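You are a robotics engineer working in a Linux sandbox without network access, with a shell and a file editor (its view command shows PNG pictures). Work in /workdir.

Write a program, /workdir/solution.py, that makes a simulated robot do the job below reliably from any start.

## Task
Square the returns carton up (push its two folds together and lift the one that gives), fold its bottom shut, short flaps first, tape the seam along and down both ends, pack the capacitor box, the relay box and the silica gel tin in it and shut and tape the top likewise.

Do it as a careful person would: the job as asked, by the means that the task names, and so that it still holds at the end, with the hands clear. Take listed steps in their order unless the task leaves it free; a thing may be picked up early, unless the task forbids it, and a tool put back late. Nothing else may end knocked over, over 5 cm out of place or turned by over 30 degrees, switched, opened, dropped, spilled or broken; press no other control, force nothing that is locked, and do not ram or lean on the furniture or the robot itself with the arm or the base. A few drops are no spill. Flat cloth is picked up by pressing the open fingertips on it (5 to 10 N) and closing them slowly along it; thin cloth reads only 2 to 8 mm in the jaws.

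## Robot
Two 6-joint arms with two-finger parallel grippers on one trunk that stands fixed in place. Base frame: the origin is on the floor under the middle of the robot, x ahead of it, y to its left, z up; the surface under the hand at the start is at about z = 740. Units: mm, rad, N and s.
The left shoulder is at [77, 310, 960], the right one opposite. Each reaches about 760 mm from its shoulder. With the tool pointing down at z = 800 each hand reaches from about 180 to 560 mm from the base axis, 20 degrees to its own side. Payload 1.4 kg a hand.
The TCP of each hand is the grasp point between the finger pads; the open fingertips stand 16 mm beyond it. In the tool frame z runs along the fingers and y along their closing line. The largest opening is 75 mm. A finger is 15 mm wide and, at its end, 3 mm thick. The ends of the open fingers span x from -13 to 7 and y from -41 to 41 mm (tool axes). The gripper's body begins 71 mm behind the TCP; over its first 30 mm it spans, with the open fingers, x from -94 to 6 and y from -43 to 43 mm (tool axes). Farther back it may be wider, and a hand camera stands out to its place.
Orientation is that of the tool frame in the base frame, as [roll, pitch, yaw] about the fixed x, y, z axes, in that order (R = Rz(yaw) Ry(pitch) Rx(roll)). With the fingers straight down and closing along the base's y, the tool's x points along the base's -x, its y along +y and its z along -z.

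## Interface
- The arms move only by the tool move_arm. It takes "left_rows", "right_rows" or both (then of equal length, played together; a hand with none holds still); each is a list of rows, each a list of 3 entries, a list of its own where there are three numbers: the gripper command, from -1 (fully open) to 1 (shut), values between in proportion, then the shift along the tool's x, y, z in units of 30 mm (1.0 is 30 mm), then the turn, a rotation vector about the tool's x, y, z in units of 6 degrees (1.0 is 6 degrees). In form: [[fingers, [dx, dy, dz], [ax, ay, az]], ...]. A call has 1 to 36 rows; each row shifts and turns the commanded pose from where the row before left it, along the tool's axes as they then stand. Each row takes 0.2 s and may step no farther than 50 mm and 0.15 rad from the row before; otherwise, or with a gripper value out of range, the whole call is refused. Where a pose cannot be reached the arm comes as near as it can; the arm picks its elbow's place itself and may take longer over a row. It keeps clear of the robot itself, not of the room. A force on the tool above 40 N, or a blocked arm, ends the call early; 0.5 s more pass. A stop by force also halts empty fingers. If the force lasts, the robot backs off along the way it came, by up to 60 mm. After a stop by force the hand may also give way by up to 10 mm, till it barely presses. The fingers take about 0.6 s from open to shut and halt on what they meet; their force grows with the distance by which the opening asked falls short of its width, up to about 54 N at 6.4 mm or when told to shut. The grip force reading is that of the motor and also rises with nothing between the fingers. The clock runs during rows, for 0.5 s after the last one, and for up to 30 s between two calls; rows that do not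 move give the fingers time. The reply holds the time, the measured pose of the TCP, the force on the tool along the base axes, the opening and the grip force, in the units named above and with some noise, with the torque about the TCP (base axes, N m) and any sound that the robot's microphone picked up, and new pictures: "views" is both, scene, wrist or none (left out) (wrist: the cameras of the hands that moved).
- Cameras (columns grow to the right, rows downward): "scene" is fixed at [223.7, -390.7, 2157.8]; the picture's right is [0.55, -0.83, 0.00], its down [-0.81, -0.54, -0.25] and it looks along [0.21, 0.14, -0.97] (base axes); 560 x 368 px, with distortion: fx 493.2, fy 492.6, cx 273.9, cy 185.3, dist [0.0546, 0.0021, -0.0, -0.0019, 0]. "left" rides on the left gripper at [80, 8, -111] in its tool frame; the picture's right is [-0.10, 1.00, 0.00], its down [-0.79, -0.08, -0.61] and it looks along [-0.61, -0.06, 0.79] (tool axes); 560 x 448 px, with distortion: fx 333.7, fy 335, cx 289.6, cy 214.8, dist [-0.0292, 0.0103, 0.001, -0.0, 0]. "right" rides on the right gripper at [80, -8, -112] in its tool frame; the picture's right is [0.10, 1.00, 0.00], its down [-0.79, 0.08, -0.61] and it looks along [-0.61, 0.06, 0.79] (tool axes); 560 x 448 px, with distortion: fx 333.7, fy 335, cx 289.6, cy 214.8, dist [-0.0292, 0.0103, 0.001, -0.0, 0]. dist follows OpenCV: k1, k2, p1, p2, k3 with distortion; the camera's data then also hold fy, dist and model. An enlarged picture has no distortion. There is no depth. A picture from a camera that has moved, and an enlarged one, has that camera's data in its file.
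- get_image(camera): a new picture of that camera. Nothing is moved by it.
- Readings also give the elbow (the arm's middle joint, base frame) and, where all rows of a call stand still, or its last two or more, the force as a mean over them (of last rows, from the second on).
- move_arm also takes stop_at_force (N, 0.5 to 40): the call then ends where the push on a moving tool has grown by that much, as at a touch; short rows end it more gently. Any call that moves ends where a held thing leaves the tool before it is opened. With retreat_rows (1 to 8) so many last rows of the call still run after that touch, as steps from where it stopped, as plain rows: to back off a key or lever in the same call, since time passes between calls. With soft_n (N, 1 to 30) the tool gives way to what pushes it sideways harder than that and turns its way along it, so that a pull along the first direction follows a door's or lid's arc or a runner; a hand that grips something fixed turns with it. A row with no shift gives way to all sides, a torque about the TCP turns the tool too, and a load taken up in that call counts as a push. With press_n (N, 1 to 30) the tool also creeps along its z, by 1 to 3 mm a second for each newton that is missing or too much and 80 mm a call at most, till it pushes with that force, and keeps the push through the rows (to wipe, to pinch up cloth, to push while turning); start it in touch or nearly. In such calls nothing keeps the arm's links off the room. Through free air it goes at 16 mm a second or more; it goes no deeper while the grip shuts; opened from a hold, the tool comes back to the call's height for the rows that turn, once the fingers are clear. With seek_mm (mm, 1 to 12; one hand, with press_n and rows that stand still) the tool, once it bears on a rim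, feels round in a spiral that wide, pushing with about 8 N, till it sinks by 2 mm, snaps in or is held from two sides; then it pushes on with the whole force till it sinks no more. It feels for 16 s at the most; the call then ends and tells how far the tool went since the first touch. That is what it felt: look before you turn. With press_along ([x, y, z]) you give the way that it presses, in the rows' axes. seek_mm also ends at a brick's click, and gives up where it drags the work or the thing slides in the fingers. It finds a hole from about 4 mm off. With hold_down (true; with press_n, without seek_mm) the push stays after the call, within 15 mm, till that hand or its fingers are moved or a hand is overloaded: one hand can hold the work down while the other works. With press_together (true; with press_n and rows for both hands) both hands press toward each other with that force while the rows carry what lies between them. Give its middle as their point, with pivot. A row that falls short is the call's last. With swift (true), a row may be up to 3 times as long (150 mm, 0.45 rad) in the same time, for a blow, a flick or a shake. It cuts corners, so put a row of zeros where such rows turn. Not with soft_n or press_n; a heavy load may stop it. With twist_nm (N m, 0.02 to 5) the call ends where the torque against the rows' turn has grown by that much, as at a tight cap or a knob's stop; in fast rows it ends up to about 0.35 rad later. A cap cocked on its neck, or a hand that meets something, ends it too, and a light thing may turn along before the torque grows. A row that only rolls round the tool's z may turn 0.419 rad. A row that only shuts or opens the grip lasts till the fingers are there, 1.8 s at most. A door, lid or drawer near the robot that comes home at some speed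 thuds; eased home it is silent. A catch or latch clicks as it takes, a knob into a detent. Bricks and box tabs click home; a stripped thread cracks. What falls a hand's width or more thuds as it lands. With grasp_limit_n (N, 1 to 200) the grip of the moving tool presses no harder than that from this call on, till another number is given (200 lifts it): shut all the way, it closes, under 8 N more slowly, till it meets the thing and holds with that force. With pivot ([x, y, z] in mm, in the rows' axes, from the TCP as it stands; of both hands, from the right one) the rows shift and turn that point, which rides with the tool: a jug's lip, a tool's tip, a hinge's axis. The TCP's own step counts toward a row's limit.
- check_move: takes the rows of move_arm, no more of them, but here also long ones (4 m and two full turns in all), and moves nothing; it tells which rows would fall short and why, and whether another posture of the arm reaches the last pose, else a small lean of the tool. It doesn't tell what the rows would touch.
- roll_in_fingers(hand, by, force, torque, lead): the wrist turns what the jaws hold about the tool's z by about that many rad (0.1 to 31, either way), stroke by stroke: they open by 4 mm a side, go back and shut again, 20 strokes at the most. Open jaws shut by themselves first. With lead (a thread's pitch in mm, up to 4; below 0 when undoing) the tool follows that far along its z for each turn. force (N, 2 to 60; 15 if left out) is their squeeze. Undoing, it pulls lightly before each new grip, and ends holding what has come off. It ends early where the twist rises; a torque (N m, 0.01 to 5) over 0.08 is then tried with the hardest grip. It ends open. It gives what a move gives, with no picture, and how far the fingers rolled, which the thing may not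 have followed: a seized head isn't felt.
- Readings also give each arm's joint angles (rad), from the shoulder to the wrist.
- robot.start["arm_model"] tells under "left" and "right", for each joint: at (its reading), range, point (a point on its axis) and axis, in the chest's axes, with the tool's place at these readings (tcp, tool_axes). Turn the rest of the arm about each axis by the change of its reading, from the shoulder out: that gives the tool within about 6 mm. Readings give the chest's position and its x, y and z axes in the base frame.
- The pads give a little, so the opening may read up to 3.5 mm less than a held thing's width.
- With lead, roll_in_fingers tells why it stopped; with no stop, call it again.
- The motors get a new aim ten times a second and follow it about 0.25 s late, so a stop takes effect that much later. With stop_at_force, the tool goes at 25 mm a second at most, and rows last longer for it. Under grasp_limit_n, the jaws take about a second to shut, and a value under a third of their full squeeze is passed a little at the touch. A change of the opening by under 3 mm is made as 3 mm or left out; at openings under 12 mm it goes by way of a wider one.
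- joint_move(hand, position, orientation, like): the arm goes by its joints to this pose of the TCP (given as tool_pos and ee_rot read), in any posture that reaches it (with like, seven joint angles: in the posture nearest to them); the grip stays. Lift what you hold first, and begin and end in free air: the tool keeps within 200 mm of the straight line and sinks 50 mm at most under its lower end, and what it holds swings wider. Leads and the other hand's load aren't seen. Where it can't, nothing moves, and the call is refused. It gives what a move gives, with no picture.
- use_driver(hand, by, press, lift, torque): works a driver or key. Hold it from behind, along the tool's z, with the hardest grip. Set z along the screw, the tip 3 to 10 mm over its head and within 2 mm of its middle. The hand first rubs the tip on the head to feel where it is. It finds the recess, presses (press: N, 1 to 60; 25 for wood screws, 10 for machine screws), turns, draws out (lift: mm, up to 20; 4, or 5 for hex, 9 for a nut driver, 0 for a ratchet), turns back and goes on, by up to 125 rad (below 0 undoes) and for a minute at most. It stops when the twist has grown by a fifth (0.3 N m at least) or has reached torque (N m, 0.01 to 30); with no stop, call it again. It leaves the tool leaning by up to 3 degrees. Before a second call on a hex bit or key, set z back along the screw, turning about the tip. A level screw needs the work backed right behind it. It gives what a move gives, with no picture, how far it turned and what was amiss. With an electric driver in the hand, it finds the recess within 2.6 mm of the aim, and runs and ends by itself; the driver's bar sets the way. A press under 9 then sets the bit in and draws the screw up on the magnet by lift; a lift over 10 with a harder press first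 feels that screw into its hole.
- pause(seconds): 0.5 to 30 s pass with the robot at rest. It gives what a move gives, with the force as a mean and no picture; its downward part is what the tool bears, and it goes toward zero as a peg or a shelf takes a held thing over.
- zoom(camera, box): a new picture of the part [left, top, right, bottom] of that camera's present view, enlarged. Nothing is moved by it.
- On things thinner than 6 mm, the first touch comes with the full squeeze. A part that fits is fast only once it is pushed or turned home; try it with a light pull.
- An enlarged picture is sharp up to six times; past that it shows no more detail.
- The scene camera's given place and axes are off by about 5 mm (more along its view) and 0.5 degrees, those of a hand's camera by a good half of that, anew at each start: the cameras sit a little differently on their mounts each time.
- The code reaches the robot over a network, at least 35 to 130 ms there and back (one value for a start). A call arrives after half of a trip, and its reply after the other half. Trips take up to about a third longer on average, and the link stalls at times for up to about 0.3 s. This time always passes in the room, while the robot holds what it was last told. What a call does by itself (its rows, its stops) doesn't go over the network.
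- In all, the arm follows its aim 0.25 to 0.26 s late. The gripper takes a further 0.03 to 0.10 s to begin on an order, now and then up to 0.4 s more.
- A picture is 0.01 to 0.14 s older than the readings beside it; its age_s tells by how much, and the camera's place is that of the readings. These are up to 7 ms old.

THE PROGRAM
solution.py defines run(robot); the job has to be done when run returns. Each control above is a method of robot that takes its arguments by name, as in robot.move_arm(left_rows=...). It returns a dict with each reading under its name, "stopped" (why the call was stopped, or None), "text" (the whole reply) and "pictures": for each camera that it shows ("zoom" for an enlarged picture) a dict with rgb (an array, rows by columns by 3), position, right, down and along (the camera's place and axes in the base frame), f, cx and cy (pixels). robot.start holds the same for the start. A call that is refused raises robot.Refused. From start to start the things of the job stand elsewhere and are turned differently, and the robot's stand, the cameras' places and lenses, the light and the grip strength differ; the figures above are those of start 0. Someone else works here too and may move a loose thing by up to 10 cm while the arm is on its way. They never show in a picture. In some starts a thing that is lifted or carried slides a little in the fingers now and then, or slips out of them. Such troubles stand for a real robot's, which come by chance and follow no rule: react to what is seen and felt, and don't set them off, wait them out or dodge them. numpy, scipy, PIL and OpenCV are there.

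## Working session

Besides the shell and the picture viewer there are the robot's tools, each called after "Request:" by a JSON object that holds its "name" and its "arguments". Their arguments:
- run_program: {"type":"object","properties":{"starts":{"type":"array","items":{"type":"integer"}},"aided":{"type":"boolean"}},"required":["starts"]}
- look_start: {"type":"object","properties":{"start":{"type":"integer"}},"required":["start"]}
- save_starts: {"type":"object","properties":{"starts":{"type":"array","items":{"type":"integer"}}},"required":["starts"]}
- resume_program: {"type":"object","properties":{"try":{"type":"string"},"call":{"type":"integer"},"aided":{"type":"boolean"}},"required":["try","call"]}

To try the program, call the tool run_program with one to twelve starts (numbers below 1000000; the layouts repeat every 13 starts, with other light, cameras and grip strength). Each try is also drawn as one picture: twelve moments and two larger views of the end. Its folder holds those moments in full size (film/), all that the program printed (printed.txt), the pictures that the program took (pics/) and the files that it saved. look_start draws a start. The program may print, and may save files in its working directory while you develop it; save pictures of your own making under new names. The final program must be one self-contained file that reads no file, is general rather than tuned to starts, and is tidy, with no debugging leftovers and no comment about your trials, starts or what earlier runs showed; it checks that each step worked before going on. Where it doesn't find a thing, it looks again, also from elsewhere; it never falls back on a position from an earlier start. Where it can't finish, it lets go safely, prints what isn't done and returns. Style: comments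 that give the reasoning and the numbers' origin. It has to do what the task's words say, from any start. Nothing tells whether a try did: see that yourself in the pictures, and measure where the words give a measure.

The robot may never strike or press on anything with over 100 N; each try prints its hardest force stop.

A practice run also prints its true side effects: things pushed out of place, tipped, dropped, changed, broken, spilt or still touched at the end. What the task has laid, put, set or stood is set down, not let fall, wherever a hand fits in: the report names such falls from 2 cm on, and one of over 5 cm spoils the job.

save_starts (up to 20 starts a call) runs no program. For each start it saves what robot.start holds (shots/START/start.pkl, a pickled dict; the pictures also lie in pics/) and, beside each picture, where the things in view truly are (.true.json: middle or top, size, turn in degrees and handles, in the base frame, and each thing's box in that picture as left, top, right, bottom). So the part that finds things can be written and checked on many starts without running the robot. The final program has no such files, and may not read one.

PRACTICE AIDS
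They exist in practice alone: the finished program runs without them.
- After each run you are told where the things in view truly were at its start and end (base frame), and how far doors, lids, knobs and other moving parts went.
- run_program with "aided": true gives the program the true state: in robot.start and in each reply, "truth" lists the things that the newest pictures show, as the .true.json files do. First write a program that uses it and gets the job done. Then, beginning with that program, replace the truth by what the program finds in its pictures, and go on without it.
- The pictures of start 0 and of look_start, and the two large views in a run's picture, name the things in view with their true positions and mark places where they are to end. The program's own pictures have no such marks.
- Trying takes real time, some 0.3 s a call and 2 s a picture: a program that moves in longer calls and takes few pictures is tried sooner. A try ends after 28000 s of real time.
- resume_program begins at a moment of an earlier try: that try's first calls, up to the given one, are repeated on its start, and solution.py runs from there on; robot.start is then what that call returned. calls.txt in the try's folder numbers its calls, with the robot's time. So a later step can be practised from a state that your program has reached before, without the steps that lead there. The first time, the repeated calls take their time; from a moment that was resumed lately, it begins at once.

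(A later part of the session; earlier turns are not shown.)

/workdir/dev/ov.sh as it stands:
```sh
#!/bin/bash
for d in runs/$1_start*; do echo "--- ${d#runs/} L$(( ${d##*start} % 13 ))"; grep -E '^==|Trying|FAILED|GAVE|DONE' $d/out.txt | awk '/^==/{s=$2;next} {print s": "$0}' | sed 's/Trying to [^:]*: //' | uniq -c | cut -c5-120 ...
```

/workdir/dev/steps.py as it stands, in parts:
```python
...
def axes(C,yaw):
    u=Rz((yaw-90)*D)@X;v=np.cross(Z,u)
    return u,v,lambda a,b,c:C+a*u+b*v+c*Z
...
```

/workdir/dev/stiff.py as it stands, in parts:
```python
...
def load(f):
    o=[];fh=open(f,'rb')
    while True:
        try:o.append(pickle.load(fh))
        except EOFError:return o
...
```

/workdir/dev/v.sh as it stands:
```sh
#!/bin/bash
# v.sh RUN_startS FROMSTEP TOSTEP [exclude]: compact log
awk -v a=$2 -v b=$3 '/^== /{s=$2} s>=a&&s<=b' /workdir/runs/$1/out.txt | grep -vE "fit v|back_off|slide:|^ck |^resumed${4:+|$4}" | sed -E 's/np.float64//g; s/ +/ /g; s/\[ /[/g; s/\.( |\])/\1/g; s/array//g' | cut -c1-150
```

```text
truly, parts that move: returns carton front bottom flap turns from 90 (shut) to 0 (open) degrees: 0 at the start, -10.3 to 51.6 on the way, 25.6 at the end; returns carton left bottom flap turns from 90 (shut) to 0 (open) degrees: 0 at the start, -16 to 131 on the way, 86.7 at the end; returns carton back bottom flap turns from 90 (shut) to 0 (open) degrees: 0 at the start, -9.9 to 90.3 on the way, 52.2 at the end; returns carton left wall turns from 90 (shut) to 0 (open) degrees: 2 at the start, 2 to 126.4 on the way, 88.9 at the end; returns carton back wall turns from 90 (shut) to 0 (open) degrees: 178 at the start, 53.6 to 178 on the way, 91.1 at the end; returns carton left top flap turns from 90 (shut) to 0 (open) degrees: 0 at the start, -0.1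 to 0 on the way, -0.1 at the end; returns carton front top flap turns from 90 (shut) to 0 (open) degrees: 0 at the start, -4.7 to 7.1 on the way, -0.8 at the end; returns carton back top flap turns from 90 (shut) to 0 (open) degrees: 0 at the start, 0 to 16.1 on the way, 4.7 at the end

start 110: the program ran to its end; ended at 686 s after 319 calls; force stops 0; side effects: none; picture: runs/090_start110/film.png
truly, at the start (base frame, mm): returns carton middle [491.0, -7.0, 742.0], turned -85.0 degrees; capacitor box middle [599.0, 328.0, 769.0], turned -21.0 degrees; returns carton inside top [446.0, -11.0, 828.0], turned -85.0 degrees; relay box middle [494.0, 263.0, 766.0], turned -79.0 degrees; silica gel tin middle [611.0, 190.0, 769.0], turned -178.0 degrees; returns carton front bottom flap middle [397.0, -15.0, 742.0], turned to 0.0 degrees (shut 90.0, open 0.0); returns carton left bottom flap middle [398.0, 21.0, 749.0], turned to 0.0 degrees (shut 90.0, open 0.0); returns carton back bottom flap middle [412.0, -184.0, 752.0], turned to 0.0 degrees (shut 90.0, open 0.0); returns carton left wall middle [488.0, 28.0, 749.0], turned to 2.0 degrees (shut 90.0, open 0.0); returns carton back wall middle [505.0, -176.0, 752.0], turned to 178.0 degrees (shut 90.0, open 0.0); returns carton left top flap middle [578.0, 36.0, 749.0], turned to 0.0 degrees (shut 90.0, open 0.0); returns carton front top flap middle [584.0, 1.0, 742.0], turned to 0.0 degrees (shut 90.0, open 0.0); returns carton back top flap middle [599.0, -168.0, 752.0], turned to 0.0 degrees (shut 90.0, open 0.0); returns board middle [492.0, 263.0, 744.0], turned -79.0 degrees
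truly, at the end (base frame, mm): returns carton middle [383.0, -237.0, 876.0], turned -51.0 degrees; capacitor box middle [599.0, 328.0, 769.0], turned -21.0 degrees; returns carton inside top [451.0, -183.0, 921.0], turned -51.0 degrees; relay box middle [494.0, 263.0, 766.0], turned -79.0 degrees; silica gel tin middle [611.0, 190.0, 769.0], turned -178.0 degrees; returns carton right wall middle [529.0, -280.0, 876.0], turned to 87.9 degrees (shut 90.0, open 0.0); returns carton right bottom flap middle [503.0, -245.0, 923.0], turned to 90.0 degrees (shut 90.0, open 0.0); returns carton front bottom flap middle [417.0, -210.0, 927.0], turned to 90.3 degrees (shut 90.0, open 0.0); returns carton front top flap middle [383.0, -237.0, 783.0], turned to 0.4 degrees (shut 90.0, open 0.0); returns board middle [492.0, 263.0, 744.0], turned -79.0 degrees; returns carton back bottom flap middle [488.0, -160.0, 927.0], turned to 90.3 degrees (shut 90.0, open 0.0); returns carton left wall middle [376.0, -90.0, 876.0], turned to 87.9 degrees (shut 90.0, open 0.0); returns carton left bottom flap middle [402.0, -125.0, 923.0], turned to 90.0 degrees (shut 90.0, open 0.0); red tape gun middle [735.0, -449.0, 769.0], turned 110.0 degrees; returns carton back wall middle [522.0, -133.0, 876.0], turned to 92.1 degrees (shut 90.0, open 0.0); returns carton left top flap middle [376.0, -90.0, 787.0], turned to 0.0 degrees (shut 90.0, open 0.0)
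truly, parts that move: returns carton front bottom flap turns from 90 (shut) to 0 (open) degrees: 0 at the start, -7.2 to 90.3 on the way, 90.3 at the end; returns carton left bottom flap turns from 90 (shut) to 0 (open) degrees: 0 at the start, -20.7 to 124.4 on the way, 90 at the end; returns carton back bottom flap turns from 90 (shut) to 0 (open) degrees: 0 at the start, -13 to 90.3 on the way, 90.3 at the end; returns carton left wall turns from 90 (shut) to 0 (open) degrees: 2 at the start, 2 to 130.9 on the way, 87.9 at the end; returns carton back wall turns from 90 (shut) to 0 (open) degrees: 178 at the start, 49.1 to 178 on the way, 92.1 at the end; returns carton left top flap turns from 90 (shut) to 0 (open) degrees: 0 at the start, 0 to 0 on the way, 0 at the end; returns carton front top flap turns from 90 (shut) to 0 (open) degrees: 0 at the start, -8.3 to 5.7 on the way, 0.4 at the end; returns carton back top flap turns from 90 (shut) to 0 (open) degrees: 0 at the start, -0.1 to 9.1 on the way, 0.6 at the end

start 111: the program ran to its end; ended at 1344 s after 636 calls; force stops 0; side effects: none; picture: runs/090_start111/film.png
truly, at the start (base frame, mm): returns carton middle [315.0, -110.0, 742.0], turned -92.0 degrees; capacitor box middle [507.0, 168.0, 769.0], turned -67.0 degrees; returns carton inside top [271.0, -108.0, 828.0], turned -92.0 degrees; relay box middle [387.0, 141.0, 766.0], turned -81.0 degrees; silica gel tin middle [274.0, 119.0, 771.0], turned 143.0 degrees; returns carton left wall middle [317.0, -74.0, 749.0], turned to 2.0 degrees (shut 90.0, open 0.0); returns board middle [385.0, 141.0, 744.0], turned -81.0 degrees; returns carton left bottom flap middle [227.0, -71.0, 749.0], turned to 0.0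 degrees (shut 90.0, open 0.0); returns carton front bottom flap middle [222.0, -106.0, 742.0], turned to 0.0 degrees (shut 90.0, open 0.0); returns carton left top flap middle [406.0, -78.0, 749.0], turned to 0.0 degrees (shut 90.0, open 0.0); returns carton front top flap middle [409.0, -113.0, 742.0], turned to 0.0 degrees (shut 90.0, open 0.0); returns carton back wall middle [309.0, -279.0, 752.0], turned to 178.0 degrees (shut 90.0, open 0.0); returns carton back bottom flap middle [215.0, -276.0, 752.0], turned to 0.0 degrees (shut 90.0, open 0.0); returns carton back top flap middle [403.0, -283.0, 752.0], turned to 0.0 degrees (shut 90.0, open 0.0)
truly, at the end (base frame, mm): returns carton middle [504.0, -250.0, 876.0], turned -14.0 degrees; capacitor box middle [507.0, 168.0, 769.0], turned -67.0 degrees; returns carton inside top [525.0, -166.0, 921.0], turned -14.0 degrees; relay box middle [387.0, 141.0, 766.0], turned -81.0 degrees; silica gel tin middle [274.0, 119.0, 771.0], turned 143.0 degrees; red tape gun middle [443.0, -534.0, 769.0], turned 52.0 degrees; returns board middle [385.0, 141.0, 744.0], turned -81.0 degrees; returns carton front top flap middle [504.0, -251.0, 783.0], turned to -0.1 degrees (shut 90.0, open 0.0); returns carton back wall middle [553.0, -84.0, 876.0], turned to 92.2 degrees (shut 90.0, open 0.0); returns carton left bottom flap middle [452.0, -149.0, 923.0], turned to 90.0 degrees (shut 90.0, open 0.0); returns carton left wall middle [410.0, -137.0, 876.0], turned to 87.8 degrees (shut 90.0, open 0.0); returns carton back bottom flap middle [542.0, -126.0, 927.0], turned to 90.3 degrees (shut 90.0, open 0.0); returns carton front bottom flap middle [514.0, -209.0, 927.0], turned to 90.2 degrees (shut 90.0, open 0.0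); returns carton back top flap middle [553.0, -82.0, 783.0], turned to -2.1 degrees (shut 90.0, open 0.0); returns carton left top flap middle [410.0, -137.0, 787.0], turned to 0.1 degrees (shut 90.0, open 0.0)
truly, parts that move: returns carton left wall turns from 90 (shut) to 0 (open) degrees: 2 at the start, 2 to 129.2 on the way, 87.8 at the end; returns carton left bottom flap turns from 90 (shut) to 0 (open) degrees: 0 at the start, -12.6 to 136.3 on the way, 90 at the end; returns carton front bottom flap turns from 90 (shut) to 0 (open) degrees: 0 at the start, -11.8 to 90.3 on the way, 90.2 at the end; returns carton left top flap turns from 90 (shut) to 0 (open) degrees: 0 at the start, 0 to 4.1 on the way, 0.1 at the end; returns carton front top flap turns from 90 (shut) to 0 (open) degrees: 0 at the start, -5.7 to 6.7 on the way, -0.1 at the end; returns carton back wall turns from 90 (shut) to 0 (open) degrees: 178 at the start, 50.8 to 178 on the way, 92.2 at the end; returns carton back bottom flap turns from 90 (shut) to 0 (open) degrees: 0 at the start, -9.4 to 90.3 on the way, 90.3 at the end; returns carton back top flap turns from 90 (shut) to 0 (open) degrees: 0 at the start, -3.1 to 9.2 on the way, -2.1 at the end

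start 112: the program ran to its end; ended at 972 s after 476 calls; force stops 0; side effects: none; picture: runs/090_start112/film.png
truly, at the start (base frame, mm): returns carton middle [435.0, -224.0, 742.0], turned -92.0 degrees; capacitor box middle [573.0, 7.0, 769.0], turned 3.0 degrees; returns carton inside top [390.0, -223.0, 828.0], turned -92.0 degrees; relay box middle [480.0, 104.0, 766.0], turned -108.0 degrees; silica gel tin middle [401.0, 77.0, 771.0], turned 65.0 degrees; returns carton front bottom flap middle [341.0, -221.0, 742.0], turned to 0.0 degrees (shut 90.0, open 0.0); returns carton left bottom flap middle [346.0, -186.0, 749.0], turned to 0.0 degrees (shut 90.0, open 0.0); returns carton back bottom flap middle [335.0, -391.0, 752.0], turned to 0.0 degrees (shut 90.0, open 0.0); returns carton left wall middle [436.0, -189.0, 749.0], turned to 2.0 degrees (shut 90.0, open 0.0); returns carton back wall middle [428.0, -394.0, 752.0], turned to 178.0 degrees (shut 90.0, open 0.0); returns carton left top flap middle [526.0, -193.0, 749.0], turned to 0.0 degrees (shut 90.0, open 0.0); returns carton front top flap middle [528.0, -228.0, 742.0], turned to 0.0 degrees (shut 90.0, open 0.0); returns carton back top flap middle [522.0, -398.0, 752.0], turned to 0.0 degrees (shut 90.0, open 0.0); returns board middle [478.0, 105.0, 744.0], turned -108.0 degrees
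truly, at the end (base frame, mm): returns carton middle [528.0, -182.0, 792.0], turned -84.0 degrees; capacitor box middle [413.0, -167.0, 768.0], turned 97.0 degrees; returns carton inside top [442.0, -190.0, 748.0], turned -84.0 degrees; relay box middle [486.0, -156.0, 765.0], turned 96.0 degrees; silica gel tin middle [452.0, 56.0, 771.0], turned 71.0 degrees; returns carton right top flap middle [454.0, -313.0, 882.0], turned to 1.4 degrees (shut 90.0, open 0.0); returns carton back top flap middle [356.0, -203.0, 886.0], turned to 0.2 degrees (shut 90.0, open 0.0); returns carton right wall middle [454.0, -314.0, 792.0], turned to 88.5 degrees (shut 90.0, open 0.0); red tape gun middle [430.0, -538.0, 769.0], turned 48.0 degrees; returns carton front top flap middle [528.0, -182.0, 886.0], turned to 0.3 degrees (shut 90.0, open 0.0); returns carton back wall middle [356.0, -203.0, 793.0], turned to 91.5 degrees (shut 90.0, open 0.0); returns carton right bottom flap middle [449.0, -271.0, 746.0], turned to 89.8 degrees (shut 90.0, open 0.0); returns carton back bottom flap middle [399.0, -199.0, 742.0], turned to 90.0 degrees (shut 90.0, open 0.0); returns carton left top flap middle [430.0, -72.0, 882.0], turned to 1.4 degrees (shut 90.0, open 0.0); returns carton front bottom flap middle [485.0, -186.0, 742.0], turned to 90.1 degrees (shut 90.0, open 0.0); returns board middle [478.0, 104.0, 744.0], turned -108.0 degrees
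truly, parts that move: returns carton front bottom flap turns from 90 (shut) to 0 (open) degrees: 0 at the start, -10.2 to 90.3 on the way, 90.1 at the end; returns carton left bottom flap turns from 90 (shut) to 0 (open) degrees: 0 at the start, -17.8 to 126.9 on the way, 89.8 at the end; returns carton back bottom flap turns from 90 (shut) to 0 (open) degrees: 0 at the start, -9.4 to 90.3 on the way, 90 at the end; returns carton left wall turns from 90 (shut) to 0 (open) degrees: 2 at the start, 2 to 131.1 on the way, 88.5 at the end; returns carton back wall turns from 90 (shut) to 0 (open) degrees: 178 at the start, 48.8 to 178 on the way, 91.5 at the end; returns carton left top flap turns from 90 (shut) to 0 (open) degrees: 0 at the start, 0 to 3.8 on the way, 1.4 at the end; returns carton front top flap turns from 90 (shut) to 0 (open) degrees: 0 at the start, -1.3 to 6.9 on the way, 0.3 at the end; returns carton back top flap turns from 90 (shut) to 0 (open) degrees: 0 at the start, 0 to 3.2 on the way, 0.2 at the end

start 113: the program ran to its end; ended at 908 s after 416 calls; force stops 0; side effects: none; picture: runs/090_start113/film.png
truly, at the start (base frame, mm): returns carton middle [453.0, -290.0, 742.0], turned -6.0 degrees; capacitor box middle [602.0, 11.0, 768.0], turned -33.0 degrees; returns carton inside top [448.0, -335.0, 828.0], turned -6.0 degrees; relay box middle [466.0, 74.0, 766.0], turned -95.0 degrees; silica gel tin middle [348.0, 63.0, 771.0], turned 110.0 degrees; returns carton left wall middle [418.0, -287.0, 749.0], turned to 2.0 degrees (shut 90.0, open 0.0); returns carton left bottom flap middle [409.0, -376.0, 749.0], turned to 0.0 degrees (shut 90.0, open 0.0); returns carton left top flap middle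 [427.0, -197.0, 749.0], turned to 0.0 degrees (shut 90.0, open 0.0); returns carton front bottom flap middle [444.0, -384.0, 742.0], turned to 0.0 degrees (shut 90.0, open 0.0); returns carton front top flap middle [462.0, -197.0, 742.0], turned to 0.0 degrees (shut 90.0, open 0.0); returns board middle [464.0, 74.0, 744.0], turned -95.0 degrees; returns carton back wall middle [622.0, -307.0, 752.0], turned to 178.0 degrees (shut 90.0, open 0.0)
truly, at the end (base frame, mm): returns carton middle [354.0, -269.0, 876.0], turned -48.0 degrees; capacitor box middle [602.0, 11.0, 768.0], turned -33.0 degrees; returns carton inside top [418.0, -210.0, 921.0], turned -48.0 degrees; relay box middle [466.0, 74.0, 766.0], turned -95.0 degrees; silica gel tin middle [348.0, 63.0, 771.0], turned 110.0 degrees; returns carton right bottom flap middle [473.0, -269.0, 923.0], turned to 90.0 degrees (shut 90.0, open 0.0); returns carton right wall middle [502.0, -302.0, 876.0], turned to 88.5 degrees (shut 90.0, open 0.0); returns board middle [464.0, 74.0, 744.0], turned -95.0 degrees; returns carton back bottom flap middle [453.0, -184.0, 927.0], turned to 90.3 degrees (shut 90.0, open 0.0); returns carton front bottom flap middle [386.0, -240.0, 927.0], turned to 90.2 degrees (shut 90.0, open 0.0); returns carton left wall middle [338.0, -122.0, 876.0], turned to 88.5 degrees (shut 90.0, open 0.0); returns carton back wall middle [485.0, -155.0, 876.0], turned to 91.5 degrees (shut 90.0, open 0.0); red tape gun middle [675.0, -551.0, 769.0], turned 119.0 degrees; returns carton left bottom flap middle [366.0, -154.0, 923.0], turned to 90.0 degrees (shut 90.0, open 0.0); returns carton left top flap middle [338.0, -122.0, 787.0], turned to 0.1 degrees (shut 90.0, open 0.0);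 returns carton front top flap middle [355.0, -268.0, 783.0], turned to 1.5 degrees (shut 90.0, open 0.0)
truly, parts that move: returns carton left wall turns from 90 (shut) to 0 (open) degrees: 2 at the start, 2 to 128.8 on the way, 88.5 at the end; returns carton left bottom flap turns from 90 (shut) to 0 (open) degrees: 0 at the start, -20.1 to 126.5 on the way, 90 at the end; returns carton left top flap turns from 90 (shut) to 0 (open) degrees: 0 at the start, 0 to 0.4 on the way, 0.1 at the end; returns carton front bottom flap turns from 90 (shut) to 0 (open) degrees: 0 at the start, -12.2 to 90.3 on the way, 90.2 at the end; returns carton front top flap turns from 90 (shut) to 0 (open) degrees: 0 at the start, -2.7 to 5.2 on the way, 1.5 at the end; returns carton back wall turns from 90 (shut) to 0 (open) degrees: 178 at the start, 51.2 to 178 on the way, 91.5 at the end; returns carton back bottom flap turns from 90 (shut) to 0 (open) degrees: 0 at the start, -10.9 to 90.3 on the way, 90.3 at the end; returns carton back top flap turns from 90 (shut) to 0 (open) degrees: 0 at the start, -1.6 to 5.9 on the way, -1 at the end

start 114: the program ran to its end; ended at 618 s after 317 calls; force stops 0; side effects: none; picture: runs/090_start114/film.png
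truly, at the start (base frame, mm): returns carton middle [425.0, -95.0, 742.0], turned -68.0 degrees; capacitor box middle [579.0, 131.0, 769.0], turned 138.0 degrees; returns carton inside top [383.0, -112.0, 828.0], turned -68.0 degrees; relay box middle [448.0, 200.0, 766.0], turned -92.0 degrees; silica gel tin middle [369.0, 128.0, 771.0], turned -112.0 degrees; returns carton left bottom flap middle [328.0, -96.0, 749.0], turned to 0.0 degrees (shut 90.0, open 0.0); returns carton front bottom flap middle [337.0, -130.0, 742.0], turned to 0.0 degrees (shut 90.0, open 0.0); returns carton left wall middle [412.0, -63.0, 749.0], turned to 2.0 degrees (shut 90.0, open 0.0); returns carton back bottom flap middle [400.0, -288.0, 752.0], turned to 0.0 degrees (shut 90.0, open 0.0); returns carton left top flap middle [495.0, -30.0, 749.0], turned to 0.0 degrees (shut 90.0, open 0.0); returns carton front top flap middle [512.0, -61.0, 742.0], turned to 0.0 degrees (shut 90.0, open 0.0); returns carton back wall middle [487.0, -253.0, 752.0], turned to 178.0 degrees (shut 90.0, open 0.0); returns board middle [446.0, 200.0, 744.0], turned -92.0 degrees; returns carton back top flap middle [574.0, -219.0, 752.0], turned to 0.0 degrees (shut 90.0, open 0.0)
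truly, at the end (base frame, mm): returns carton middle [390.0, -237.0, 876.0], turned -48.0 degrees; capacitor box middle [579.0, 131.0, 769.0], turned 138.0 degrees; returns carton inside top [455.0, -179.0, 921.0], turned -48.0 degrees; relay box middle [448.0, 200.0, 766.0], turned -92.0 degrees; silica gel tin middle [369.0, 128.0, 771.0], turned -112.0 degrees; returns board middle [446.0, 200.0, 744.0], turned -92.0 degrees; returns carton right wall middle [537.0, -271.0, 876.0], turned to 89.3 degrees (shut 90.0, open 0.0); returns carton right bottom flap middle [508.0, -239.0, 923.0], turned to 89.9 degrees (shut 90.0, open 0.0); returns carton front bottom flap middle [423.0, -208.0, 927.0], turned to 90.2 degrees (shut 90.0, open 0.0); returns carton front top flap middle [390.0, -237.0, 783.0], turned to -0.7 degrees (shut 90.0, open 0.0); returns carton left wall middle [375.0, -89.0, 876.0], turned to 89.3 degrees (shut 90.0, open 0.0); returns carton left bottom flap middle [403.0, -121.0, 923.0], turned to 89.9 degrees (shut 90.0, open 0.0); returns carton back bottom flap middle [489.0, -152.0, 928.0], turned to 88.9 degrees (shut 90.0, open 0.0); returns carton left top flap middle [376.0, -89.0, 787.0], turned to 0.6 degrees (shut 90.0, open 0.0); red tape gun middle [761.0, -557.0, 767.0], turned 82.0 degrees; returns carton back wall middle [522.0, -123.0, 876.0], turned to 90.7 degrees (shut 90.0, open 0.0)
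truly, parts that move: returns carton left bottom flap turns from 90 (shut) to 0 (open) degrees: 0 at the start, -18.9 to 121.9 on the way, 89.9 at the end; returns carton front bottom flap turns from 90 (shut) to 0 (open) degrees: 0 at the start, -10.5 to 90.3 on the way, 90.2 at the end; returns carton left wall turns from 90 (shut) to 0 (open) degrees: 2 at the start, 2 to 130 on the way, 89.3 at the end; returns carton back bottom flap turns from 90 (shut) to 0 (open) degrees: 0 at the start, -8.4 to 90.1 on the way, 88.9 at the end; returns carton left top flap turns from 90 (shut) to 0 (open) degrees: 0 at the start, 0 to 3.4 on the way, 0.6 at the end; returns carton front top flap turns from 90 (shut) to 0 (open) degrees: 0 at the start, -4.2 to 5.3 on the way, -0.7 at the end; returns carton back wall turns from 90 (shut) to 0 (open) degrees: 178 at the start, 50 to 178 on the way, 90.7 at the end; returns carton back top flap turns from 90 (shut) to 0 (open) degrees: 0 at the start, -0.4 to 5.3 on the way, 1.6 at the end

start 116: the program ran to its end; ended at 1061 s after 505 calls; force stops 0; side effects: none; picture: runs/090_start116/film.png
truly, at the start (base frame, mm): capacitor box middle [714.0, 235.0, 765.0], turned -141.0 degrees; returns carton inside top [435.0, -142.0, 828.0], turned -91.0 degrees; relay box middle [562.0, 145.0, 766.0], turned -66.0 degrees; silica gel tin middle [528.0, 26.0, 768.0], turned 131.0 degrees; returns carton back bottom flap middle [384.0, -311.0, 752.0], turned to 0.0 degrees (shut 90.0, open 0.0); returns carton front bottom flap middle [386.0, -141.0, 742.0], turned to 0.0 degrees (shut 90.0, open 0.0); returns carton left bottom flap middle [390.0, -106.0, 749.0], turned to 0.0 degrees (shut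 90.0, open 0.0); returns carton back wall middle [478.0, -312.0, 752.0], turned to 178.0 degrees (shut 90.0, open 0.0); returns carton left wall middle [480.0, -107.0, 749.0], turned to 2.0 degrees (shut 90.0, open 0.0); returns carton back top flap middle [571.0, -313.0, 752.0], turned to 0.0 degrees (shut 90.0, open 0.0); returns carton front top flap middle [573.0, -143.0, 742.0], turned to 0.0 degrees (shut 90.0, open 0.0); returns carton left top flap middle [570.0, -108.0, 749.0], turned to 0.0 degrees (shut 90.0, open 0.0)
truly, at the end (base frame, mm): returns carton middle [397.0, -255.0, 876.0], turned -44.0 degrees; capacitor box middle [714.0, 235.0, 765.0], turned -141.0 degrees; returns carton inside top [458.0, -192.0, 921.0], turned -44.0 degrees; relay box middle [562.0, 146.0, 766.0], turned -67.0 degrees; silica gel tin middle [527.0, 46.0, 771.0], turned 138.0 degrees; red tape gun middle [445.0, -529.0, 769.0], turned 52.0 degrees; returns carton right wall middle [547.0, -280.0, 876.0], turned to 87.9 degrees (shut 90.0, open 0.0); returns carton right bottom flap middle [517.0, -248.0, 923.0], turned to 90.0 degrees (shut 90.0, open 0.0); returns board middle [560.0, 145.0, 744.0], turned -67.0 degrees; returns carton left wall middle [373.0, -109.0, 876.0], turned to 87.9 degrees (shut 90.0, open 0.0); returns carton front bottom flap middle [427.0, -224.0, 927.0], turned to 90.2 degrees (shut 90.0, open 0.0); returns carton left bottom flap middle [403.0, -141.0, 923.0], turned to 90.0 degrees (shut 90.0, open 0.0); returns carton back bottom flap middle [493.0, -165.0, 927.0], turned to 90.3 degrees (shut 90.0, open 0.0); returns carton back wall middle [523.0, -134.0, 876.0], turned to 92.1 degrees (shut 90.0, open 0.0); returns carton left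 top flap middle [373.0, -109.0, 787.0], turned to -0.0 degrees (shut 90.0, open 0.0)
truly, parts that move: returns carton back bottom flap turns from 90 (shut) to 0 (open) degrees: 0 at the start, -13.2 to 90.3 on the way, 90.3 at the end; returns carton front bottom flap turns from 90 (shut) to 0 (open) degrees: 0 at the start, -7.5 to 90.3 on the way, 90.2 at the end; returns carton left bottom flap turns from 90 (shut) to 0 (open) degrees: 0 at the start, -20 to 122.8 on the way, 90 at the end; returns carton back wall turns from 90 (shut) to 0 (open) degrees: 178 at the start, 47 to 178 on the way, 92.1 at the end; returns carton left wall turns from 90 (shut) to 0 (open) degrees: 2 at the start, 2 to 133 on the way, 87.9 at the end; returns carton back top flap turns from 90 (shut) to 0 (open) degrees: 0 at the start, -1.2 to 11.6 on the way, 0.8 at the end; returns carton front top flap turns from 90 (shut) to 0 (open) degrees: 0 at the start, -10.9 to 1.9 on the way, 0.7 at the end; returns carton left top flap turns from 90 (shut) to 0 (open) degrees: 0 at the start, 0 to 0 on the way, -0 at the end
```

```bash
cd /workdir; cp -r src /tmp/src_090; dev/ov.sh 090
```

```text
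--- 090_start104 L0
  2 7: the roller has lost its way on the carton.
  1 7: an arm was stopped on its way.
  1 7: the roller has lost its way on the carton.
  1 7: an arm was stopped on its way.
  1 7: GAVE UP tape the bottom
--- 090_start105 L1
  1 1: the carton's fold did not give.
  5 2: a flap is not in the jaws.
  1 2: GAVE UP stand it up
--- 090_start106 L2
  1 7: the tape does not cover the seam and both ends.
  3 7: the flaps do not go flat.
  1 7: the tape does not cover the seam and both ends.
  1 7: GAVE UP tape the bottom
--- 090_start107 L3
  1 7: the tape does not cover the seam and both ends.
  3 15: the roller has lost its way on the carton.
  2 15: the hands cannot get at the carton to shift it.
  1 15: GAVE UP tape the top
--- 090_start108 L4
  5 1: the carton's fold did not give.
  1 1: GAVE UP open the carton
--- 090_start109 L5
  5 6: a long flap stands open.
  1 6: GAVE UP fold the bottom's near flap
--- 090_start110 L6
  2 7: an arm was stopped on its way.
  3 7: the tape gun is out of reach.
  1 7: GAVE UP tape the bottom
--- 090_start111 L7
  4 7: the tape does not cover the seam and both ends.
  1 7: the roller has lost its way on the carton.
  1 7: GAVE UP tape the bottom
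--- 090_start112 L8
  1 11: the silica gel tin is not where it was.
  4 11: the silica gel tin is not in the hand.
  1 11: GAVE UP pack the silica gel tin
--- 090_start113 L9
  1 7: the tape does not cover the seam and both ends.
  2 7: the flaps do not go flat.
  1 7: the roller has lost its way on the carton.
  1 7: an arm was stopped on its way.
  1 7: GAVE UP tape the bottom
--- 090_start114 L10
  1 7: an arm was stopped on its way.
  4 7: the tape gun is not to be found.
  1 7: GAVE UP tape the bottom
--- 090_start116 L12
  1 7: an arm was stopped on its way.
  4 7: the roller has lost its way on the carton.
  1 7: GAVE UP tape the bottom
```

```bash
cd /workdir; dev/v.sh 090_start104 7 7 'look t|grip|shove' | sed -E 's/^ T [A-Z=0-9 ]*\[[0-9 -]*\] (y[0-9-]+) t[0-9]+ (mid=\[[0-9 -]*\])[A-Z=0-9 -]*/ T \1 \2 /' | head -120
```

```text
== 7 tape the bottom call=168 t=417 real=712 cpu=45
 T y41 mid=[445 -177] 
 take_gun:15 t=450 | r [413 -611 806] e=[0 3 0] F=[1 -1 1] w=59.9
 take_gun:16 t=453 | r [413 -613 768] e=[0 1 2] F=[0 1 1] w=59.9
 take_gun:17 t=454 | r [413 -613 758] e=[0 1 2] F=[0 0 1] w=59.9
 take_gun:18 t=456 | r [413 -613 756] e=[0 1 0] F=[-2 2 0] w=22.1
 take_gun:20 t=458 | r [404 -609 778] e=[-9 5 -5] F=[-2 2 -5] w=21.8
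 carry_gun:53 t=461 | r [405 -585 780] e=[-5 -4 -3] F=[-1 2 -4] w=21.8
WARN hits right -3 ball 41 row 6 of 7
 put_gun:28 t=463 | r [411 -582 755] e=[1 -2 3] F=[0 0 2] w=21.8
WARN hits right -3 ball 41 row 0 of 1
 put_gun:29 t=465 | r [412 -583 755] e=[2 -3 4] F=[0 0 0] w=59.9
 put_gun:32 t=466 | r [408 -579 825] e=[-2 2 0] F=[0 0 -1] w=59.9
 tape:79 t=476 | l [433 -157 936] e=[20 -24 32] F=[1 0 12]
 T y41 mid=[445 -177] 
 tape:81 t=478 | l [436 -159 934] e=[28 -31 39] F=[1 1 14] w=46.5
 T y41 mid=[445 -177] 
 take_gun:15 t=487 | r [410 -574 805] e=[-2 1 2] F=[0 0 0] w=59.9
 take_gun:16 t=490 | r [412 -574 764] e=[0 1 2] F=[0 0 1] w=59.9
 take_gun:17 t=491 | r [411 -574 755] e=[-1 0 2] F=[1 1 0] w=59.9
 take_gun:18 t=493 | r [412 -575 755] e=[0 0 2] F=[-1 2 2] w=21.8
 take_gun:20 t=495 | r [406 -580 774] e=[-5 -5 -6] F=[0 0 -5] w=21.8
 [172 -64 -8] short [7 1 -6] F [1 -0 1] trim [0 0 0] err [0 0 0] 0
 [146 -64 -8] short [-1 0 0] F [2 2 1] trim [7 1 -6] err [0 5 0] 0
 [136 -64 -8] short [-5 -7 -4] F [7 1 1] trim [7 1 -6] err [0 5 0] 0
 [136 -62 -8] short [-2 -3 -3] F [4 2 -0] trim [7 -5 -8] err [4 5 0] 0
 | heard: rip
 [136 -50 -8] short [-1 -1 -4] F [1 -1 -1] trim [7 -7 -9] err [5 5 0] 1
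 [136 -38 -8] short [-0 0 -1] F [6 1 1] trim [7 -8 -12] err [6 5 0] 1
 | heard: rip
 [136 -26 -8] short [0 -0 1] F [5 0 -1] trim [7 -8 -12] err [6 5 0] 2
 [136 -14 -8] short [-0 -0 -1] F [4 0 -0] trim [7 -8 -12] err [6 5 0] 2
 | heard: rip
 [136 -3 -8] short [47 8 -9] F [0 -0 1] trim [7 -8 -12] err [6 5 0] 3
Trying to tape the bottom: the roller has lost its way on the carton.
 | heard: snap
WARN hits right -1 ball 40 row 8 of 9
 put_gun:28 t=542 | r [416 -572 757] e=[4 2 7] F=[-1 1 2] w=21.8
WARN hits right -1 ball 40 row 0 of 1
 put_gun:29 t=544 | r [412 -574 752] e=[0 0 3] F=[-1 0 0] w=59.9
 put_gun:32 t=546 | r [411 -574 823] e=[-2 0 0] F=[1 -3 0] w=59.9
 T y41 mid=[444 -175] 
 tape:79 t=557 | l [430 -150 935] e=[18 -15 31] F=[-4 3 17]
 T y41 mid=[454 -180] 
 tape:81 t=559 | l [438 -160 934] e=[30 -30 39] F=[0 1 14] w=46.8
 T y41 mid=[452 -182] 
 take_gun:15 t=563 | r [416 -572 805] e=[-1 1 3] F=[-3 4 0] w=59.9
 take_gun:16 t=566 | r [416 -573 764] e=[0 0 2] F=[0 0 1] w=59.9
 take_gun:17 t=567 | r [416 -573 754] e=[-1 0 2] F=[0 2 0] w=59.9
 take_gun:18 t=569 | r [416 -574 754] e=[-1 0 2] F=[1 1 2] w=21.8
 take_gun:20 t=570 | r [412 -579 774] e=[-4 -5 -6] F=[0 0 -5] w=21.8
 [172 -64 -8] short [7 1 -8] F [0 -0 1] trim [0 0 0] err [0 0 0] 3
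 [146 -64 -8] short [-7 -0 3] F [3 2 2] trim [7 1 -8] err [0 12 0] 3
 [136 -64 -8] short [-3 -7 -4] F [6 1 1] trim [7 1 -8] err [0 12 0] 3
 [136 -62 -8] short [-1 -3 -3] F [6 2 0] trim [7 -5 -10] err [2 12 0] 3
 | heard: rip
 [136 -50 -8] short [-0 0 -2] F [5 0 -1] trim [7 -7 -11] err [3 12 0] 1
 | heard: rip
 [136 -38 -8] short [-0 0 -1] F [4 0 -1] trim [7 -7 -12] err [3 12 0] 2
 [136 -26 -8] short [0 0 -0] F [4 1 -0] trim [7 -7 -13] err [3 12 0] 2
 | heard: rip
 [136 -14 -8] short [-0 -0 -1] F [3 -1 -2] trim [7 -7 -13] err [3 12 0] 3
 | heard: rip
 [136 -3 -8] short [52 10 -11] F [-0 0 2] trim [7 -7 -13] err [3 12 0] 4
Trying to tape the bottom: the roller has lost its way on the carton.
 | heard: snap
 | heard: thud stopped in row 22 (right hand): the held thing left the tool; the commanded pose is now the measured one
Trying to tape the bottom: an arm was stopped on its way.
 T y41 mid=[446 -173] 
 take_gun:15 t=633 | r [539 -638 807] e=[0 0 1] F=[-2 2 1] w=59.9
 take_gun:16 t=636 | r [538 -638 767] e=[-1 0 1] F=[-1 2 1] w=59.9
 take_gun:17 t=637 | r [539 -638 757] e=[0 0 1] F=[-2 0 1] w=59.9
 take_gun:18 t=639 | r [538 -639 756] e=[0 -1 0] F=[0 0 0] w=21.8
 take_gun:20 t=640 | r [529 -636 772] e=[-10 2 -11] F=[-1 0 -4] w=21.8
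 carry_gun:53 t=644 | r [409 -583 777] e=[-3 -5 -8] F=[1 -2 -5] w=21.8
WARN hits right -3 ball 43 row 6 of 7
 put_gun:28 t=646 | r [411 -582 753] e=[0 -4 -1] F=[-1 2 -1] w=21.8
WARN hits right -3 ball 43 row 0 of 1
 put_gun:29 t=647 | r [411 -579 755] e=[-1 -1 0] F=[-1 3 0] w=59.9
 put_gun:32 t=649 | r [410 -579 825] e=[-2 -1 -3] F=[1 0 -1] w=59.9
 tape:79 t=656 | l [439 -155 935] e=[25 -22 30] F=[-1 0 13]
 T y41 mid=[455 -180] 
 tape:81 t=658 | l [440 -160 933] e=[30 -30 39] F=[-1 2 15] w=46.8
 T y41 mid=[455 -180] 
 take_gun:15 t=668 | r [401 -589 804] e=[0 -1 1] F=[0 0 1] w=59.9
 take_gun:16 t=671 | r [402 -588 763] e=[0 0 0] F=[0 0 0] w=59.9
 take_gun:17 t=672 | r [402 -588 753] e=[0 0 1] F=[0 0 2] w=59.9
 take_gun:18 t=674 | r [402 -588 753] e=[0 0 1] F=[0 -1 0] w=21.8
 take_gun:20 t=676 | r [397 -594 774] e=[-4 -5 -6] F=[2 -1 -4] w=21.8
 [172 -64 -8] short [7 1 -6] F [2 0 0] trim [0 0 0] err [0 0 0] 4
 [146 -64 -8] short [-6 -0 1] F [3 1 1] trim [7 1 -6] err [0 7 0] 4
 | heard: rip
 [136 -64 -8] short [9 -7 -5] F [6 1 -0] trim [7 1 -6] err [0 7 0] 5
 [136 -62 -8] short [3 -5 -4] F [8 2 2] trim [7 -5 -8] err [-6 7 0] 5
 [136 -50 -8] short [1 -2 -2] F [6 2 0] trim [7 -9 -10] err [-9 7 0] 0
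 | heard: rip
 [136 -38 -8] short [0 0 -0] F [6 2 -1] trim [7 -11 -11] err [-9 7 0] 1
 | heard: rip
 [136 -26 -8] short [0 1 -2] F [5 0 -1] trim [7 -10 -11] err [-9 7 0] 2
 [136 -14 -8] short [1 1 -2] F [5 -1 -1] trim [7 -10 -12] err [-10 7 0] 2
 | heard: rip
 [136 -3 -8] short [61 11 -12] F [-0 1 1] trim [7 -9 -13] err [-10 7 0] 3
Trying to tape the bottom: the roller has lost its way on the carton.
 | heard: snap
WARN hits right -1 ball 40 row 8 of 9
 put_gun:28 t=724 | r [404 -589 752] e=[2 0 3] F=[-2 2 4] w=21.8
WARN hits right -1 ball 40 row 0 of 1
 put_gun:29 t=725 | r [403 -589 751] e=[2 -1 2] F=[0 1 1] w=59.9
 put_gun:32 t=727 | r [403 -587 821] e=[1 1 -2] F=[1 0 -1] w=59.9
 T y42 mid=[440 -162] 
 tape:79 t=738 | l [433 -145 934] e=[24 -22 29] F=[-1 1 11]
 T y42 mid=[449 -168] 
 tape:81 t=739 | l [435 -150 933] e=[30 -31 38] F=[-1 1 15] w=46.5
 T y42 mid=[449 -168] 
 take_gun:15 t=744 | r [402 -588 801] e=[-1 2 -1] F=[2 -3 0] w=59.9
 take_gun:16 t=746 | r [402 -590 762] e=[-1 0 0] F=[-1 0 0] w=59.9
 take_gun:17 t=748 | r [402 -590 752] e=[-1 0 0] F=[-1 1 0] w=59.9
 take_gun:18 t=750 | r [402 -590 752] e=[0 -1 0] F=[0 1 2] w=21.8
 take_gun:20 t=751 | r [399 -594 772] e=[-4 -4 -8] F=[-1 0 -5] w=21.8
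 | stopped in row 10 (right hand): the held thing left the tool; the commanded pose is now the measured one
```

```bash
cd /workdir; grep -B2 "held thing left" runs/090_*/out.txt | cut -c6-170 | grep -v "T " ; grep -l "held thing left" runs/0[5-8]*/out.txt; for s in 104 110 114; do grep -n "stopped\|left the" runs/090_start$s/calls.txt | cut -c1-200| head -3; done; head -c 600 runs/090_start104/calls.txt; ls runs/090_start104 | grep -v '^v[0-9]\|^ck_'
```

```text
090_start104/out.txt-  back_off:29 t=600 | l [ 443 -164  940] e=[ 5 -3  6] F=[-2  3 -1] w=46.8
090_start104/out.txt-  back_off:30 t=609 | l [ 387 -100 1116] e=[ 1  0 -2] F=[ 0  1 -1] w=46.8
090_start104/out.txt:   | heard: thud stopped in row 22 (right hand): the held thing left the tool; the commanded pose is now the measured one

090_start104/out.txt-  take_gun:18 t=750 | r [ 402 -590  752] e=[ 0 -1  0] F=[0 1 2] w=21.8
090_start104/out.txt-  take_gun:20 t=751 | r [ 399 -594  772] e=[-4 -4 -8] F=[-1  0 -5] w=21.8
090_start104/out.txt:   | stopped in row 10 (right hand): the held thing left the tool; the commanded pose is now the measured one

090_start110/out.txt-  roll_tape:175 t=534 | l [446 -91 983] e=[ 1 -1 -1] F=[-3  2 -1]
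090_start110/out.txt-       [190  45  12] short [-1.  2.  2.] F [-2. -1. -1.] trim [ 3.  0. -7.] err [-15.   0.  10.] 13
090_start110/out.txt:   | stopped in row 25 (right hand): the held thing left the tool; the commanded pose is now the measured one

090_start110/out.txt-  take_gun:18 t=625 | r [ 413 -582  751] e=[-1  0  1] F=[-1  1  1] w=22.1
090_start110/out.txt-  take_gun:20 t=627 | r [ 409 -588  772] e=[-4 -5 -6] F=[ 1  0 -5] w=21.8
090_start110/out.txt:   | heard: thud stopped in row 24 (right hand): the held thing left the tool; the commanded pose is now the measured one

090_start113/out.txt-  take_gun:18 t=883 | r [ 405 -584  759] e=[ 2 -1  0] F=[ 1 -1  1] w=22.0
090_start113/out.txt-  take_gun:20 t=885 | r [ 401 -589  779] e=[-1 -5 -8] F=[ 0  0 -4] w=21.6
090_start113/out.txt:   | heard: thud stopped in row 25 (right hand): the held thing left the tool; the commanded pose is now the measured one

090_start114/out.txt-   | heard: snap
090_start114/out.txt-       [190  45  12] short [-2.  1.  1.] F [-2. -1. -1.] trim [ 9.  0. -5.] err [ 20.  -0. -19.] 15
090_start114/out.txt:   | heard: thud stopped in row 22 (right hand): the held thing left the tool; the commanded pose is now the measured one
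runs/071_start40/out.txt
runs/083_start92/out.txt
runs/086_start88/out.txt
1 3.4 s move_arm
2 3.5 s get_image
3 3.6 s get_image
4 3.7 s get_image
5 3.8 s zoom
6 5.4 s zoom
7 6.8 s zoom
8 7.1 s zoom
9 13.0 s move_arm
10 13.1 s zoom
11 17.4 s move_arm
12 22.4 s move_arm
13 22.6 s zoom
14 29.9 s move_arm
15 30.0 s get_image
16 44.4 s move_arm
17 44.5 s zoom
18 48.2 s move_arm
19 50.9 s move_arm
20 52.9 s move_arm
21 53.8 s move_arm
22 55.2 s move_arm
23 56.6 s move_arm
24 58.0 s move_arm
25 59.4 s move_arm
26 60.8 s move_arm
27 62.2 s move_arm
28 63.2 s move_arm
29 64.2 s move_arm
30 66.6 s move_arm
31 67.5 s joint_move
32 68.3 s joint_move
33 73.6 s move_arm
34 73.7 s calls.txt
film
film.png
log.pkl
out.txt
pics
printed.txt
solution.py
```

```bash
cd /workdir; cat dev/trace.py; sed -n 1,60p dev/dbg.py
```

```text
# trace.py RUN_startS t0 t1: tips per call
import sys;sys.path.insert(0,'/workdir/dev')
from dbg import *
f=open(f'/workdir/runs/{sys.argv[1]}/log.pkl','rb');t0,t1=map(float,sys.argv[2:4]);hs=[h for h in HANDS if len(sys.argv)<5 or h[0] in sys.argv[4]]
try:
  while 1:
    c,g,r=pickle.load(f)
    if r['clock']>t1:break
    if r['clock']>t0:
        o=f"{r['clock']:.0f}"
        for h in hs:
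            R=Rotation.from_euler('xyz',r[h+'_ee_rot']).as_matrix();p=vec(*r[h+'_tool_pos'])+R@FINGERTIP
            o+=f" | {p.round(1)} cmd {(c[h][0]+c[h][1]@FINGERTIP).round().astype(int)} F{np.round(r[h+'_wrist_force']).astype(int)} w{r[h+'_grip_width']}"
        print(o)
except EOFError:pass
# development harness: loads the parts of the program and adds logging
import sys,glob,pickle,os
for _f in sorted(glob.glob('/workdir/src/*.py')):
    exec(compile(open(_f).read(),_f,'exec'),globals())
np.set_printoptions(precision=1,suppress=True,linewidth=170)
from lib import project,ray as _ray,onz
_play=Arms.play
WORLD=[]
def _logged(s,paths,settle=1,**k):
    for h,v in paths.items():
        q,m=inverse(h,np.array([a for a,b in v]),np.array([b for a,b in v]))
        if m.min()<.02:print('WARN reach',h,round(m.min(),2),q[m.argmin()]/DEG)
        d=box_gaps(s.balls(h,q),FIXED+WORLD);d[:,[0,1,2,3,10,11,12,13]]=99
        if d.min()<0 and 'stop_at_force' not in k:print('WARN hits',h,round(d.min()),'ball',np.unravel_index(d.argmin(),d.shape)[1],'row',np.unravel_index(d.argmin(),d.shape)[0],'of',len(v))
    n=max(len(v) for v in paths.values())
    B=[s.balls(h,np.array([inverse(h,*paths[h][min(i,len(paths[h])-1)])[0] if h in paths else s.joints(h) for i in range(n)])) for h in HANDS]
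    if ball_gap(*B).min()<3:print('WARN arms',round(ball_gap(*B).min()))
    ok=_play(s,paths,settle,**k)
    ex=[l for l in s.reading['text'].split('\n') if l and not l.startswith(('clock','left_','right_','chest')) and 'allow a turn' not in l and 'as was asked' not in l and not re.fullmatch(r'stops so far: \d+.{0,25}',l)]
    if ex:print('   |',*[e[:170] for e in ex])
    pickle.dump((dict(s.command),dict(s.grip),{k:v for k,v in s.reading.items() if k not in('pictures','truth')}),open('log.pkl','ab'))
    return ok
Arms.play=_logged
def quiet(): sys.stdout=open('out.txt','w',buffering=1)
def resumed(robot,run):
    a=Arms(robot);f=open(glob.glob(f'/workdir/runs/{run:03d}_*' if isinstance(run,int) else f'/workdir/runs/{run}')[0]+'/log.pkl','rb')
    try:
        while True:
            x=pickle.load(f);c,r=x[0],x[-1];g=x[1] if len(x)==3 else {h:1 for h in HANDS}
            if r['clock']<=robot.start['clock']+.3:a.command,a.grip=c,g
    except EOFError:pass
    return a
def one(a,tag,hs=HANDS):
    o=f"{tag} t={a.reading['clock']:.0f}"
    for h in hs:
        o+=f" | {h[0]} {np.round(a.point(h)).astype(int)} e={np.round(a.pose(h)[0]-a.command[h][0]).astype(int)} F={np.round(a.force(h)).astype(int)}"
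        if .5<a.width(h)<74:o+=f" w={a.width(h)}"
    print(o)
def truth(a):
    t=a.robot.check_move(right_rows=[[a.grip['right'],[0,0,0],[0,0,0]]]).get('truth') or []
    return {x['name'].replace('returns carton','').strip() or 'carton':x for x in t}
def state(a,tag='',gun=False):
    t=truth(a);o=[]
    for n,x in sorted(t.items()):
        if 'now' in x:
            if abs(x['now'])>=2 and n!='back wall' and not(n=='right wall' and 'left wall' in t):o.append(''.join(w[0] for w in n.replace('back','k').split()).upper()+f"={x['now']:.0f}")
        elif n=='carton' or gun and 'gun' in n:o.append(f"{n[-3:]}={np.array(x['centre']).astype(int)} y{x['yaw']:.0f} t{x['tilt']}")
        elif 'tape' in n and 'gun' not in n:o.append(str(x))
    print('   S',tag,*o);return t
_n=[0]
def save(a,p,name):
    _n[0]+=1;f=f'v{_n[0]:02d}_{name}';cv2.imwrite(f+'.png',p['rgb'][:,:,::-1]);pickle.dump((p,{k:v for k,v in a.reading.items() if k!='pictures'}),open(f+'.pkl','wb'))
def look(a,pt,size=400,name='s'):
    if not hasattr(a,'sc'):a.sc=a.robot.start['pictures'].get('scene') or a.robot.get_image(camera='scene')['pictures']['scene']
    c=a.sc;u=project(c,pt);w=size*c['f']/((pt-c['position'])@c['along'])/2;hh,ww=c['rgb'].shape[:2];w2=min(w*ww/hh,ww/2);w=min(w,hh/2)
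    x=np.clip(u[0],w2,ww-w2);y=np.clip(u[1],w,hh-w)
    save(a,a.robot.zoom(camera='scene',box=[int(x-w2),int(y-w),int(x+w2),int(y+w)])['pictures']['zoom'],name)
def wrist(a,h,name='w'): save(a,a.robot.get_image(camera=h)['pictures'][h],name)
def sleeve(O,M,th=90,bot=(0,0,0,0),top=(0,0,0,0)):
    import geo
```

```bash
cd /workdir; cat > /tmp/dr.py <<'E'
import sys;sys.path.insert(0,'/workdir/dev')
from dbg import *
for run in sys.argv[1:]:
    f=open(f'/workdir/runs/{run}/log.pkl','rb');prev=None
    try:
      while 1:
        c,g,r=pickle.load(f)
        if 'held thing left' in r['text']:
            for tag,rr in (('before',prev),('at',r)):
                R=Rotation.from_euler('xyz',rr['right_ee_rot']).as_matrix();p=vec(*rr['right_tool_pos']);G=R@TAPING.axes.T
                print(run,tag,round(rr['clock'],1),p.round(),'gun x',G[:,0].round(2),'up',G[:,2].round(2),'q',np.round(vec(*rr['right_joint angles'])/DEG),'w',rr['right_grip_width'],rr['right_gripper_force'],rr['right_wrist_force'])
        prev=r
    except EOFError:pass
E
python3 /tmp/dr.py 090_start104 090_start110 090_start113 090_start114 086_start88; grep -c "take_gun:20" runs/07[5-9]*/out.txt runs/08*/out.txt runs/090*/out.txt | grep -v ":0"; grep -c "172 -64" runs/0[6-9]*/out.txt | grep -v ":0" | tr '\n' ' '
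```

```text
090_start104 before 608.8 [ 485. -401. 1140.] gun x [-0.2  0.2 -1. ] up [-0.8 -0.7  0. ] q [-33.  22.   0.  63.  62.  18. -38.] w 21.8 53.9 [-1.0, 0.4, -3.8]
090_start104 at 615.0 [ 455. -569.  901.] gun x [0.4 0.9 0. ] up [-0.3  0.1  0.9] q [-47.  43.   0.  70.  57.  67.  65.] w 0.0 41.5 [-1.5, 3.1, 0.7]
090_start104 before 751.1 [ 398. -595.  788.] gun x [ 0.6  0.8 -0. ] up [0. 0. 1.] q [-51.  54.   0.  74.  55.  77.  77.] w 21.8 54.1 [-0.8, 0.5, -5.3]
090_start104 at 755.6 [ 474. -588.  929.] gun x [-0.   0.9 -0.4] up [-0.7  0.3  0.7] q [-46.  35.   0.  80.  35.  65.  38.] w 0.0 38.7 [-1.1, -0.1, 0.6]
090_start110 before 541.2 [ 557. -313. 1185.] gun x [ 0.1 -0.1 -1. ] up [-0.7 -0.7  0. ] q [-15.  13.   0.  72.  29.  39. -31.] w 21.8 59.8 [-1.8, 1.2, -5.7]
090_start110 at 547.8 [ 435. -602.  851.] gun x [ 0.5  0.9 -0. ] up [-0.2  0.1  1. ] q [-50.  48.   0.  70.  54.  72.  69.] w 0.0 42.0 [-0.7, -0.5, 1.1]
090_start110 before 627.0 [ 409. -588.  788.] gun x [ 0.7  0.8 -0.1] up [0. 0. 1.] q [-50.  52.   0.  76.  53.  78.  81.] w 21.8 59.9 [0.8, 0.2, -4.7]
090_start110 at 633.9 [ 606. -404. 1076.] gun x [-0.1  0.2 -1. ] up [-0.9 -0.5  0. ] q [-24.  28.   0.  77.  10.  38.  -8.] w 0.0 45.9 [0.6, 0.2, 0.8]
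090_start113 before 884.8 [ 401. -589.  795.] gun x [ 0.7  0.8 -0. ] up [0. 0. 1.] q [-51.  51.   0.  77.  54.  77.  81.] w 21.6 60.4 [0.4, 0.2, -4.2]
090_start113 at 892.1 [ 583. -403. 1090.] gun x [-0.   0.1 -1. ] up [-0.8 -0.6 -0. ] q [-27.  29.   0.  71.  22.  26. -23.] w 0.0 43.9 [-1.1, 1.0, -1.0]
090_start114 before 547.9 [ 584. -336. 1157.] gun x [ 0.1 -0.2 -1. ] up [-0.8 -0.6  0. ] q [-17.  18.   0.  72.  24.  40. -31.] w 21.8 57.5 [-1.9, 0.5, -5.8]
090_start114 at 553.8 [ 473. -574.  900.] gun x [ 0.2  1.  -0.1] up [-0.4  0.2  0.9] q [-44.  41.   0.  74.  47.  70.  58.] w 0.0 44.3 [0.1, -0.4, 1.3]
086_start88 before 1006.3 [ 411. -569.  787.] gun x [ 0.7  0.7 -0. ] up [0. 0. 1.] q [-48.  50.   0.  82.  50.  78.  84.] w 21.8 56.7 [0.5, 0.3, -5.7]
086_start88 at 1010.3 [ 500. -571.  897.] gun x [ 0.1  1.  -0.2] up [-0.6  0.2  0.8] q [-43.  41.   0.  78.  35.  66.  51.] w 0.0 44.1 [0.8, -0.3, -0.6]
runs/086_start88/out.txt:3
runs/090_start104/out.txt:6
runs/090_start106/out.txt:3
runs/090_start107/out.txt:8
runs/090_start110/out.txt:4
runs/090_start111/out.txt:6
runs/090_start112/out.txt:2
runs/090_start113/out.txt:4
runs/090_start114/out.txt:2
runs/090_start116/out.txt:7
runs/063_start6/out.txt:1 runs/067_start6/out.txt:1 runs/071_start44/out.txt:1 runs/079_start57/out.txt:3 runs/079_start60/out.txt:4 runs/079_start62/out.txt:1 runs/081_start71/out.txt:4 runs/086_start88/out.txt:1 runs/090_start104/out.txt:3 runs/090_start106/out.txt:2 runs/090_start107/out.txt:5 runs/090_start110/out.txt:1 runs/090_start111/out.txt:5 runs/090_start112/out.txt:1 runs/090_start113/out.txt:2 runs/090_start114/out.txt:1 runs/090_start116/out.txt:4 
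```

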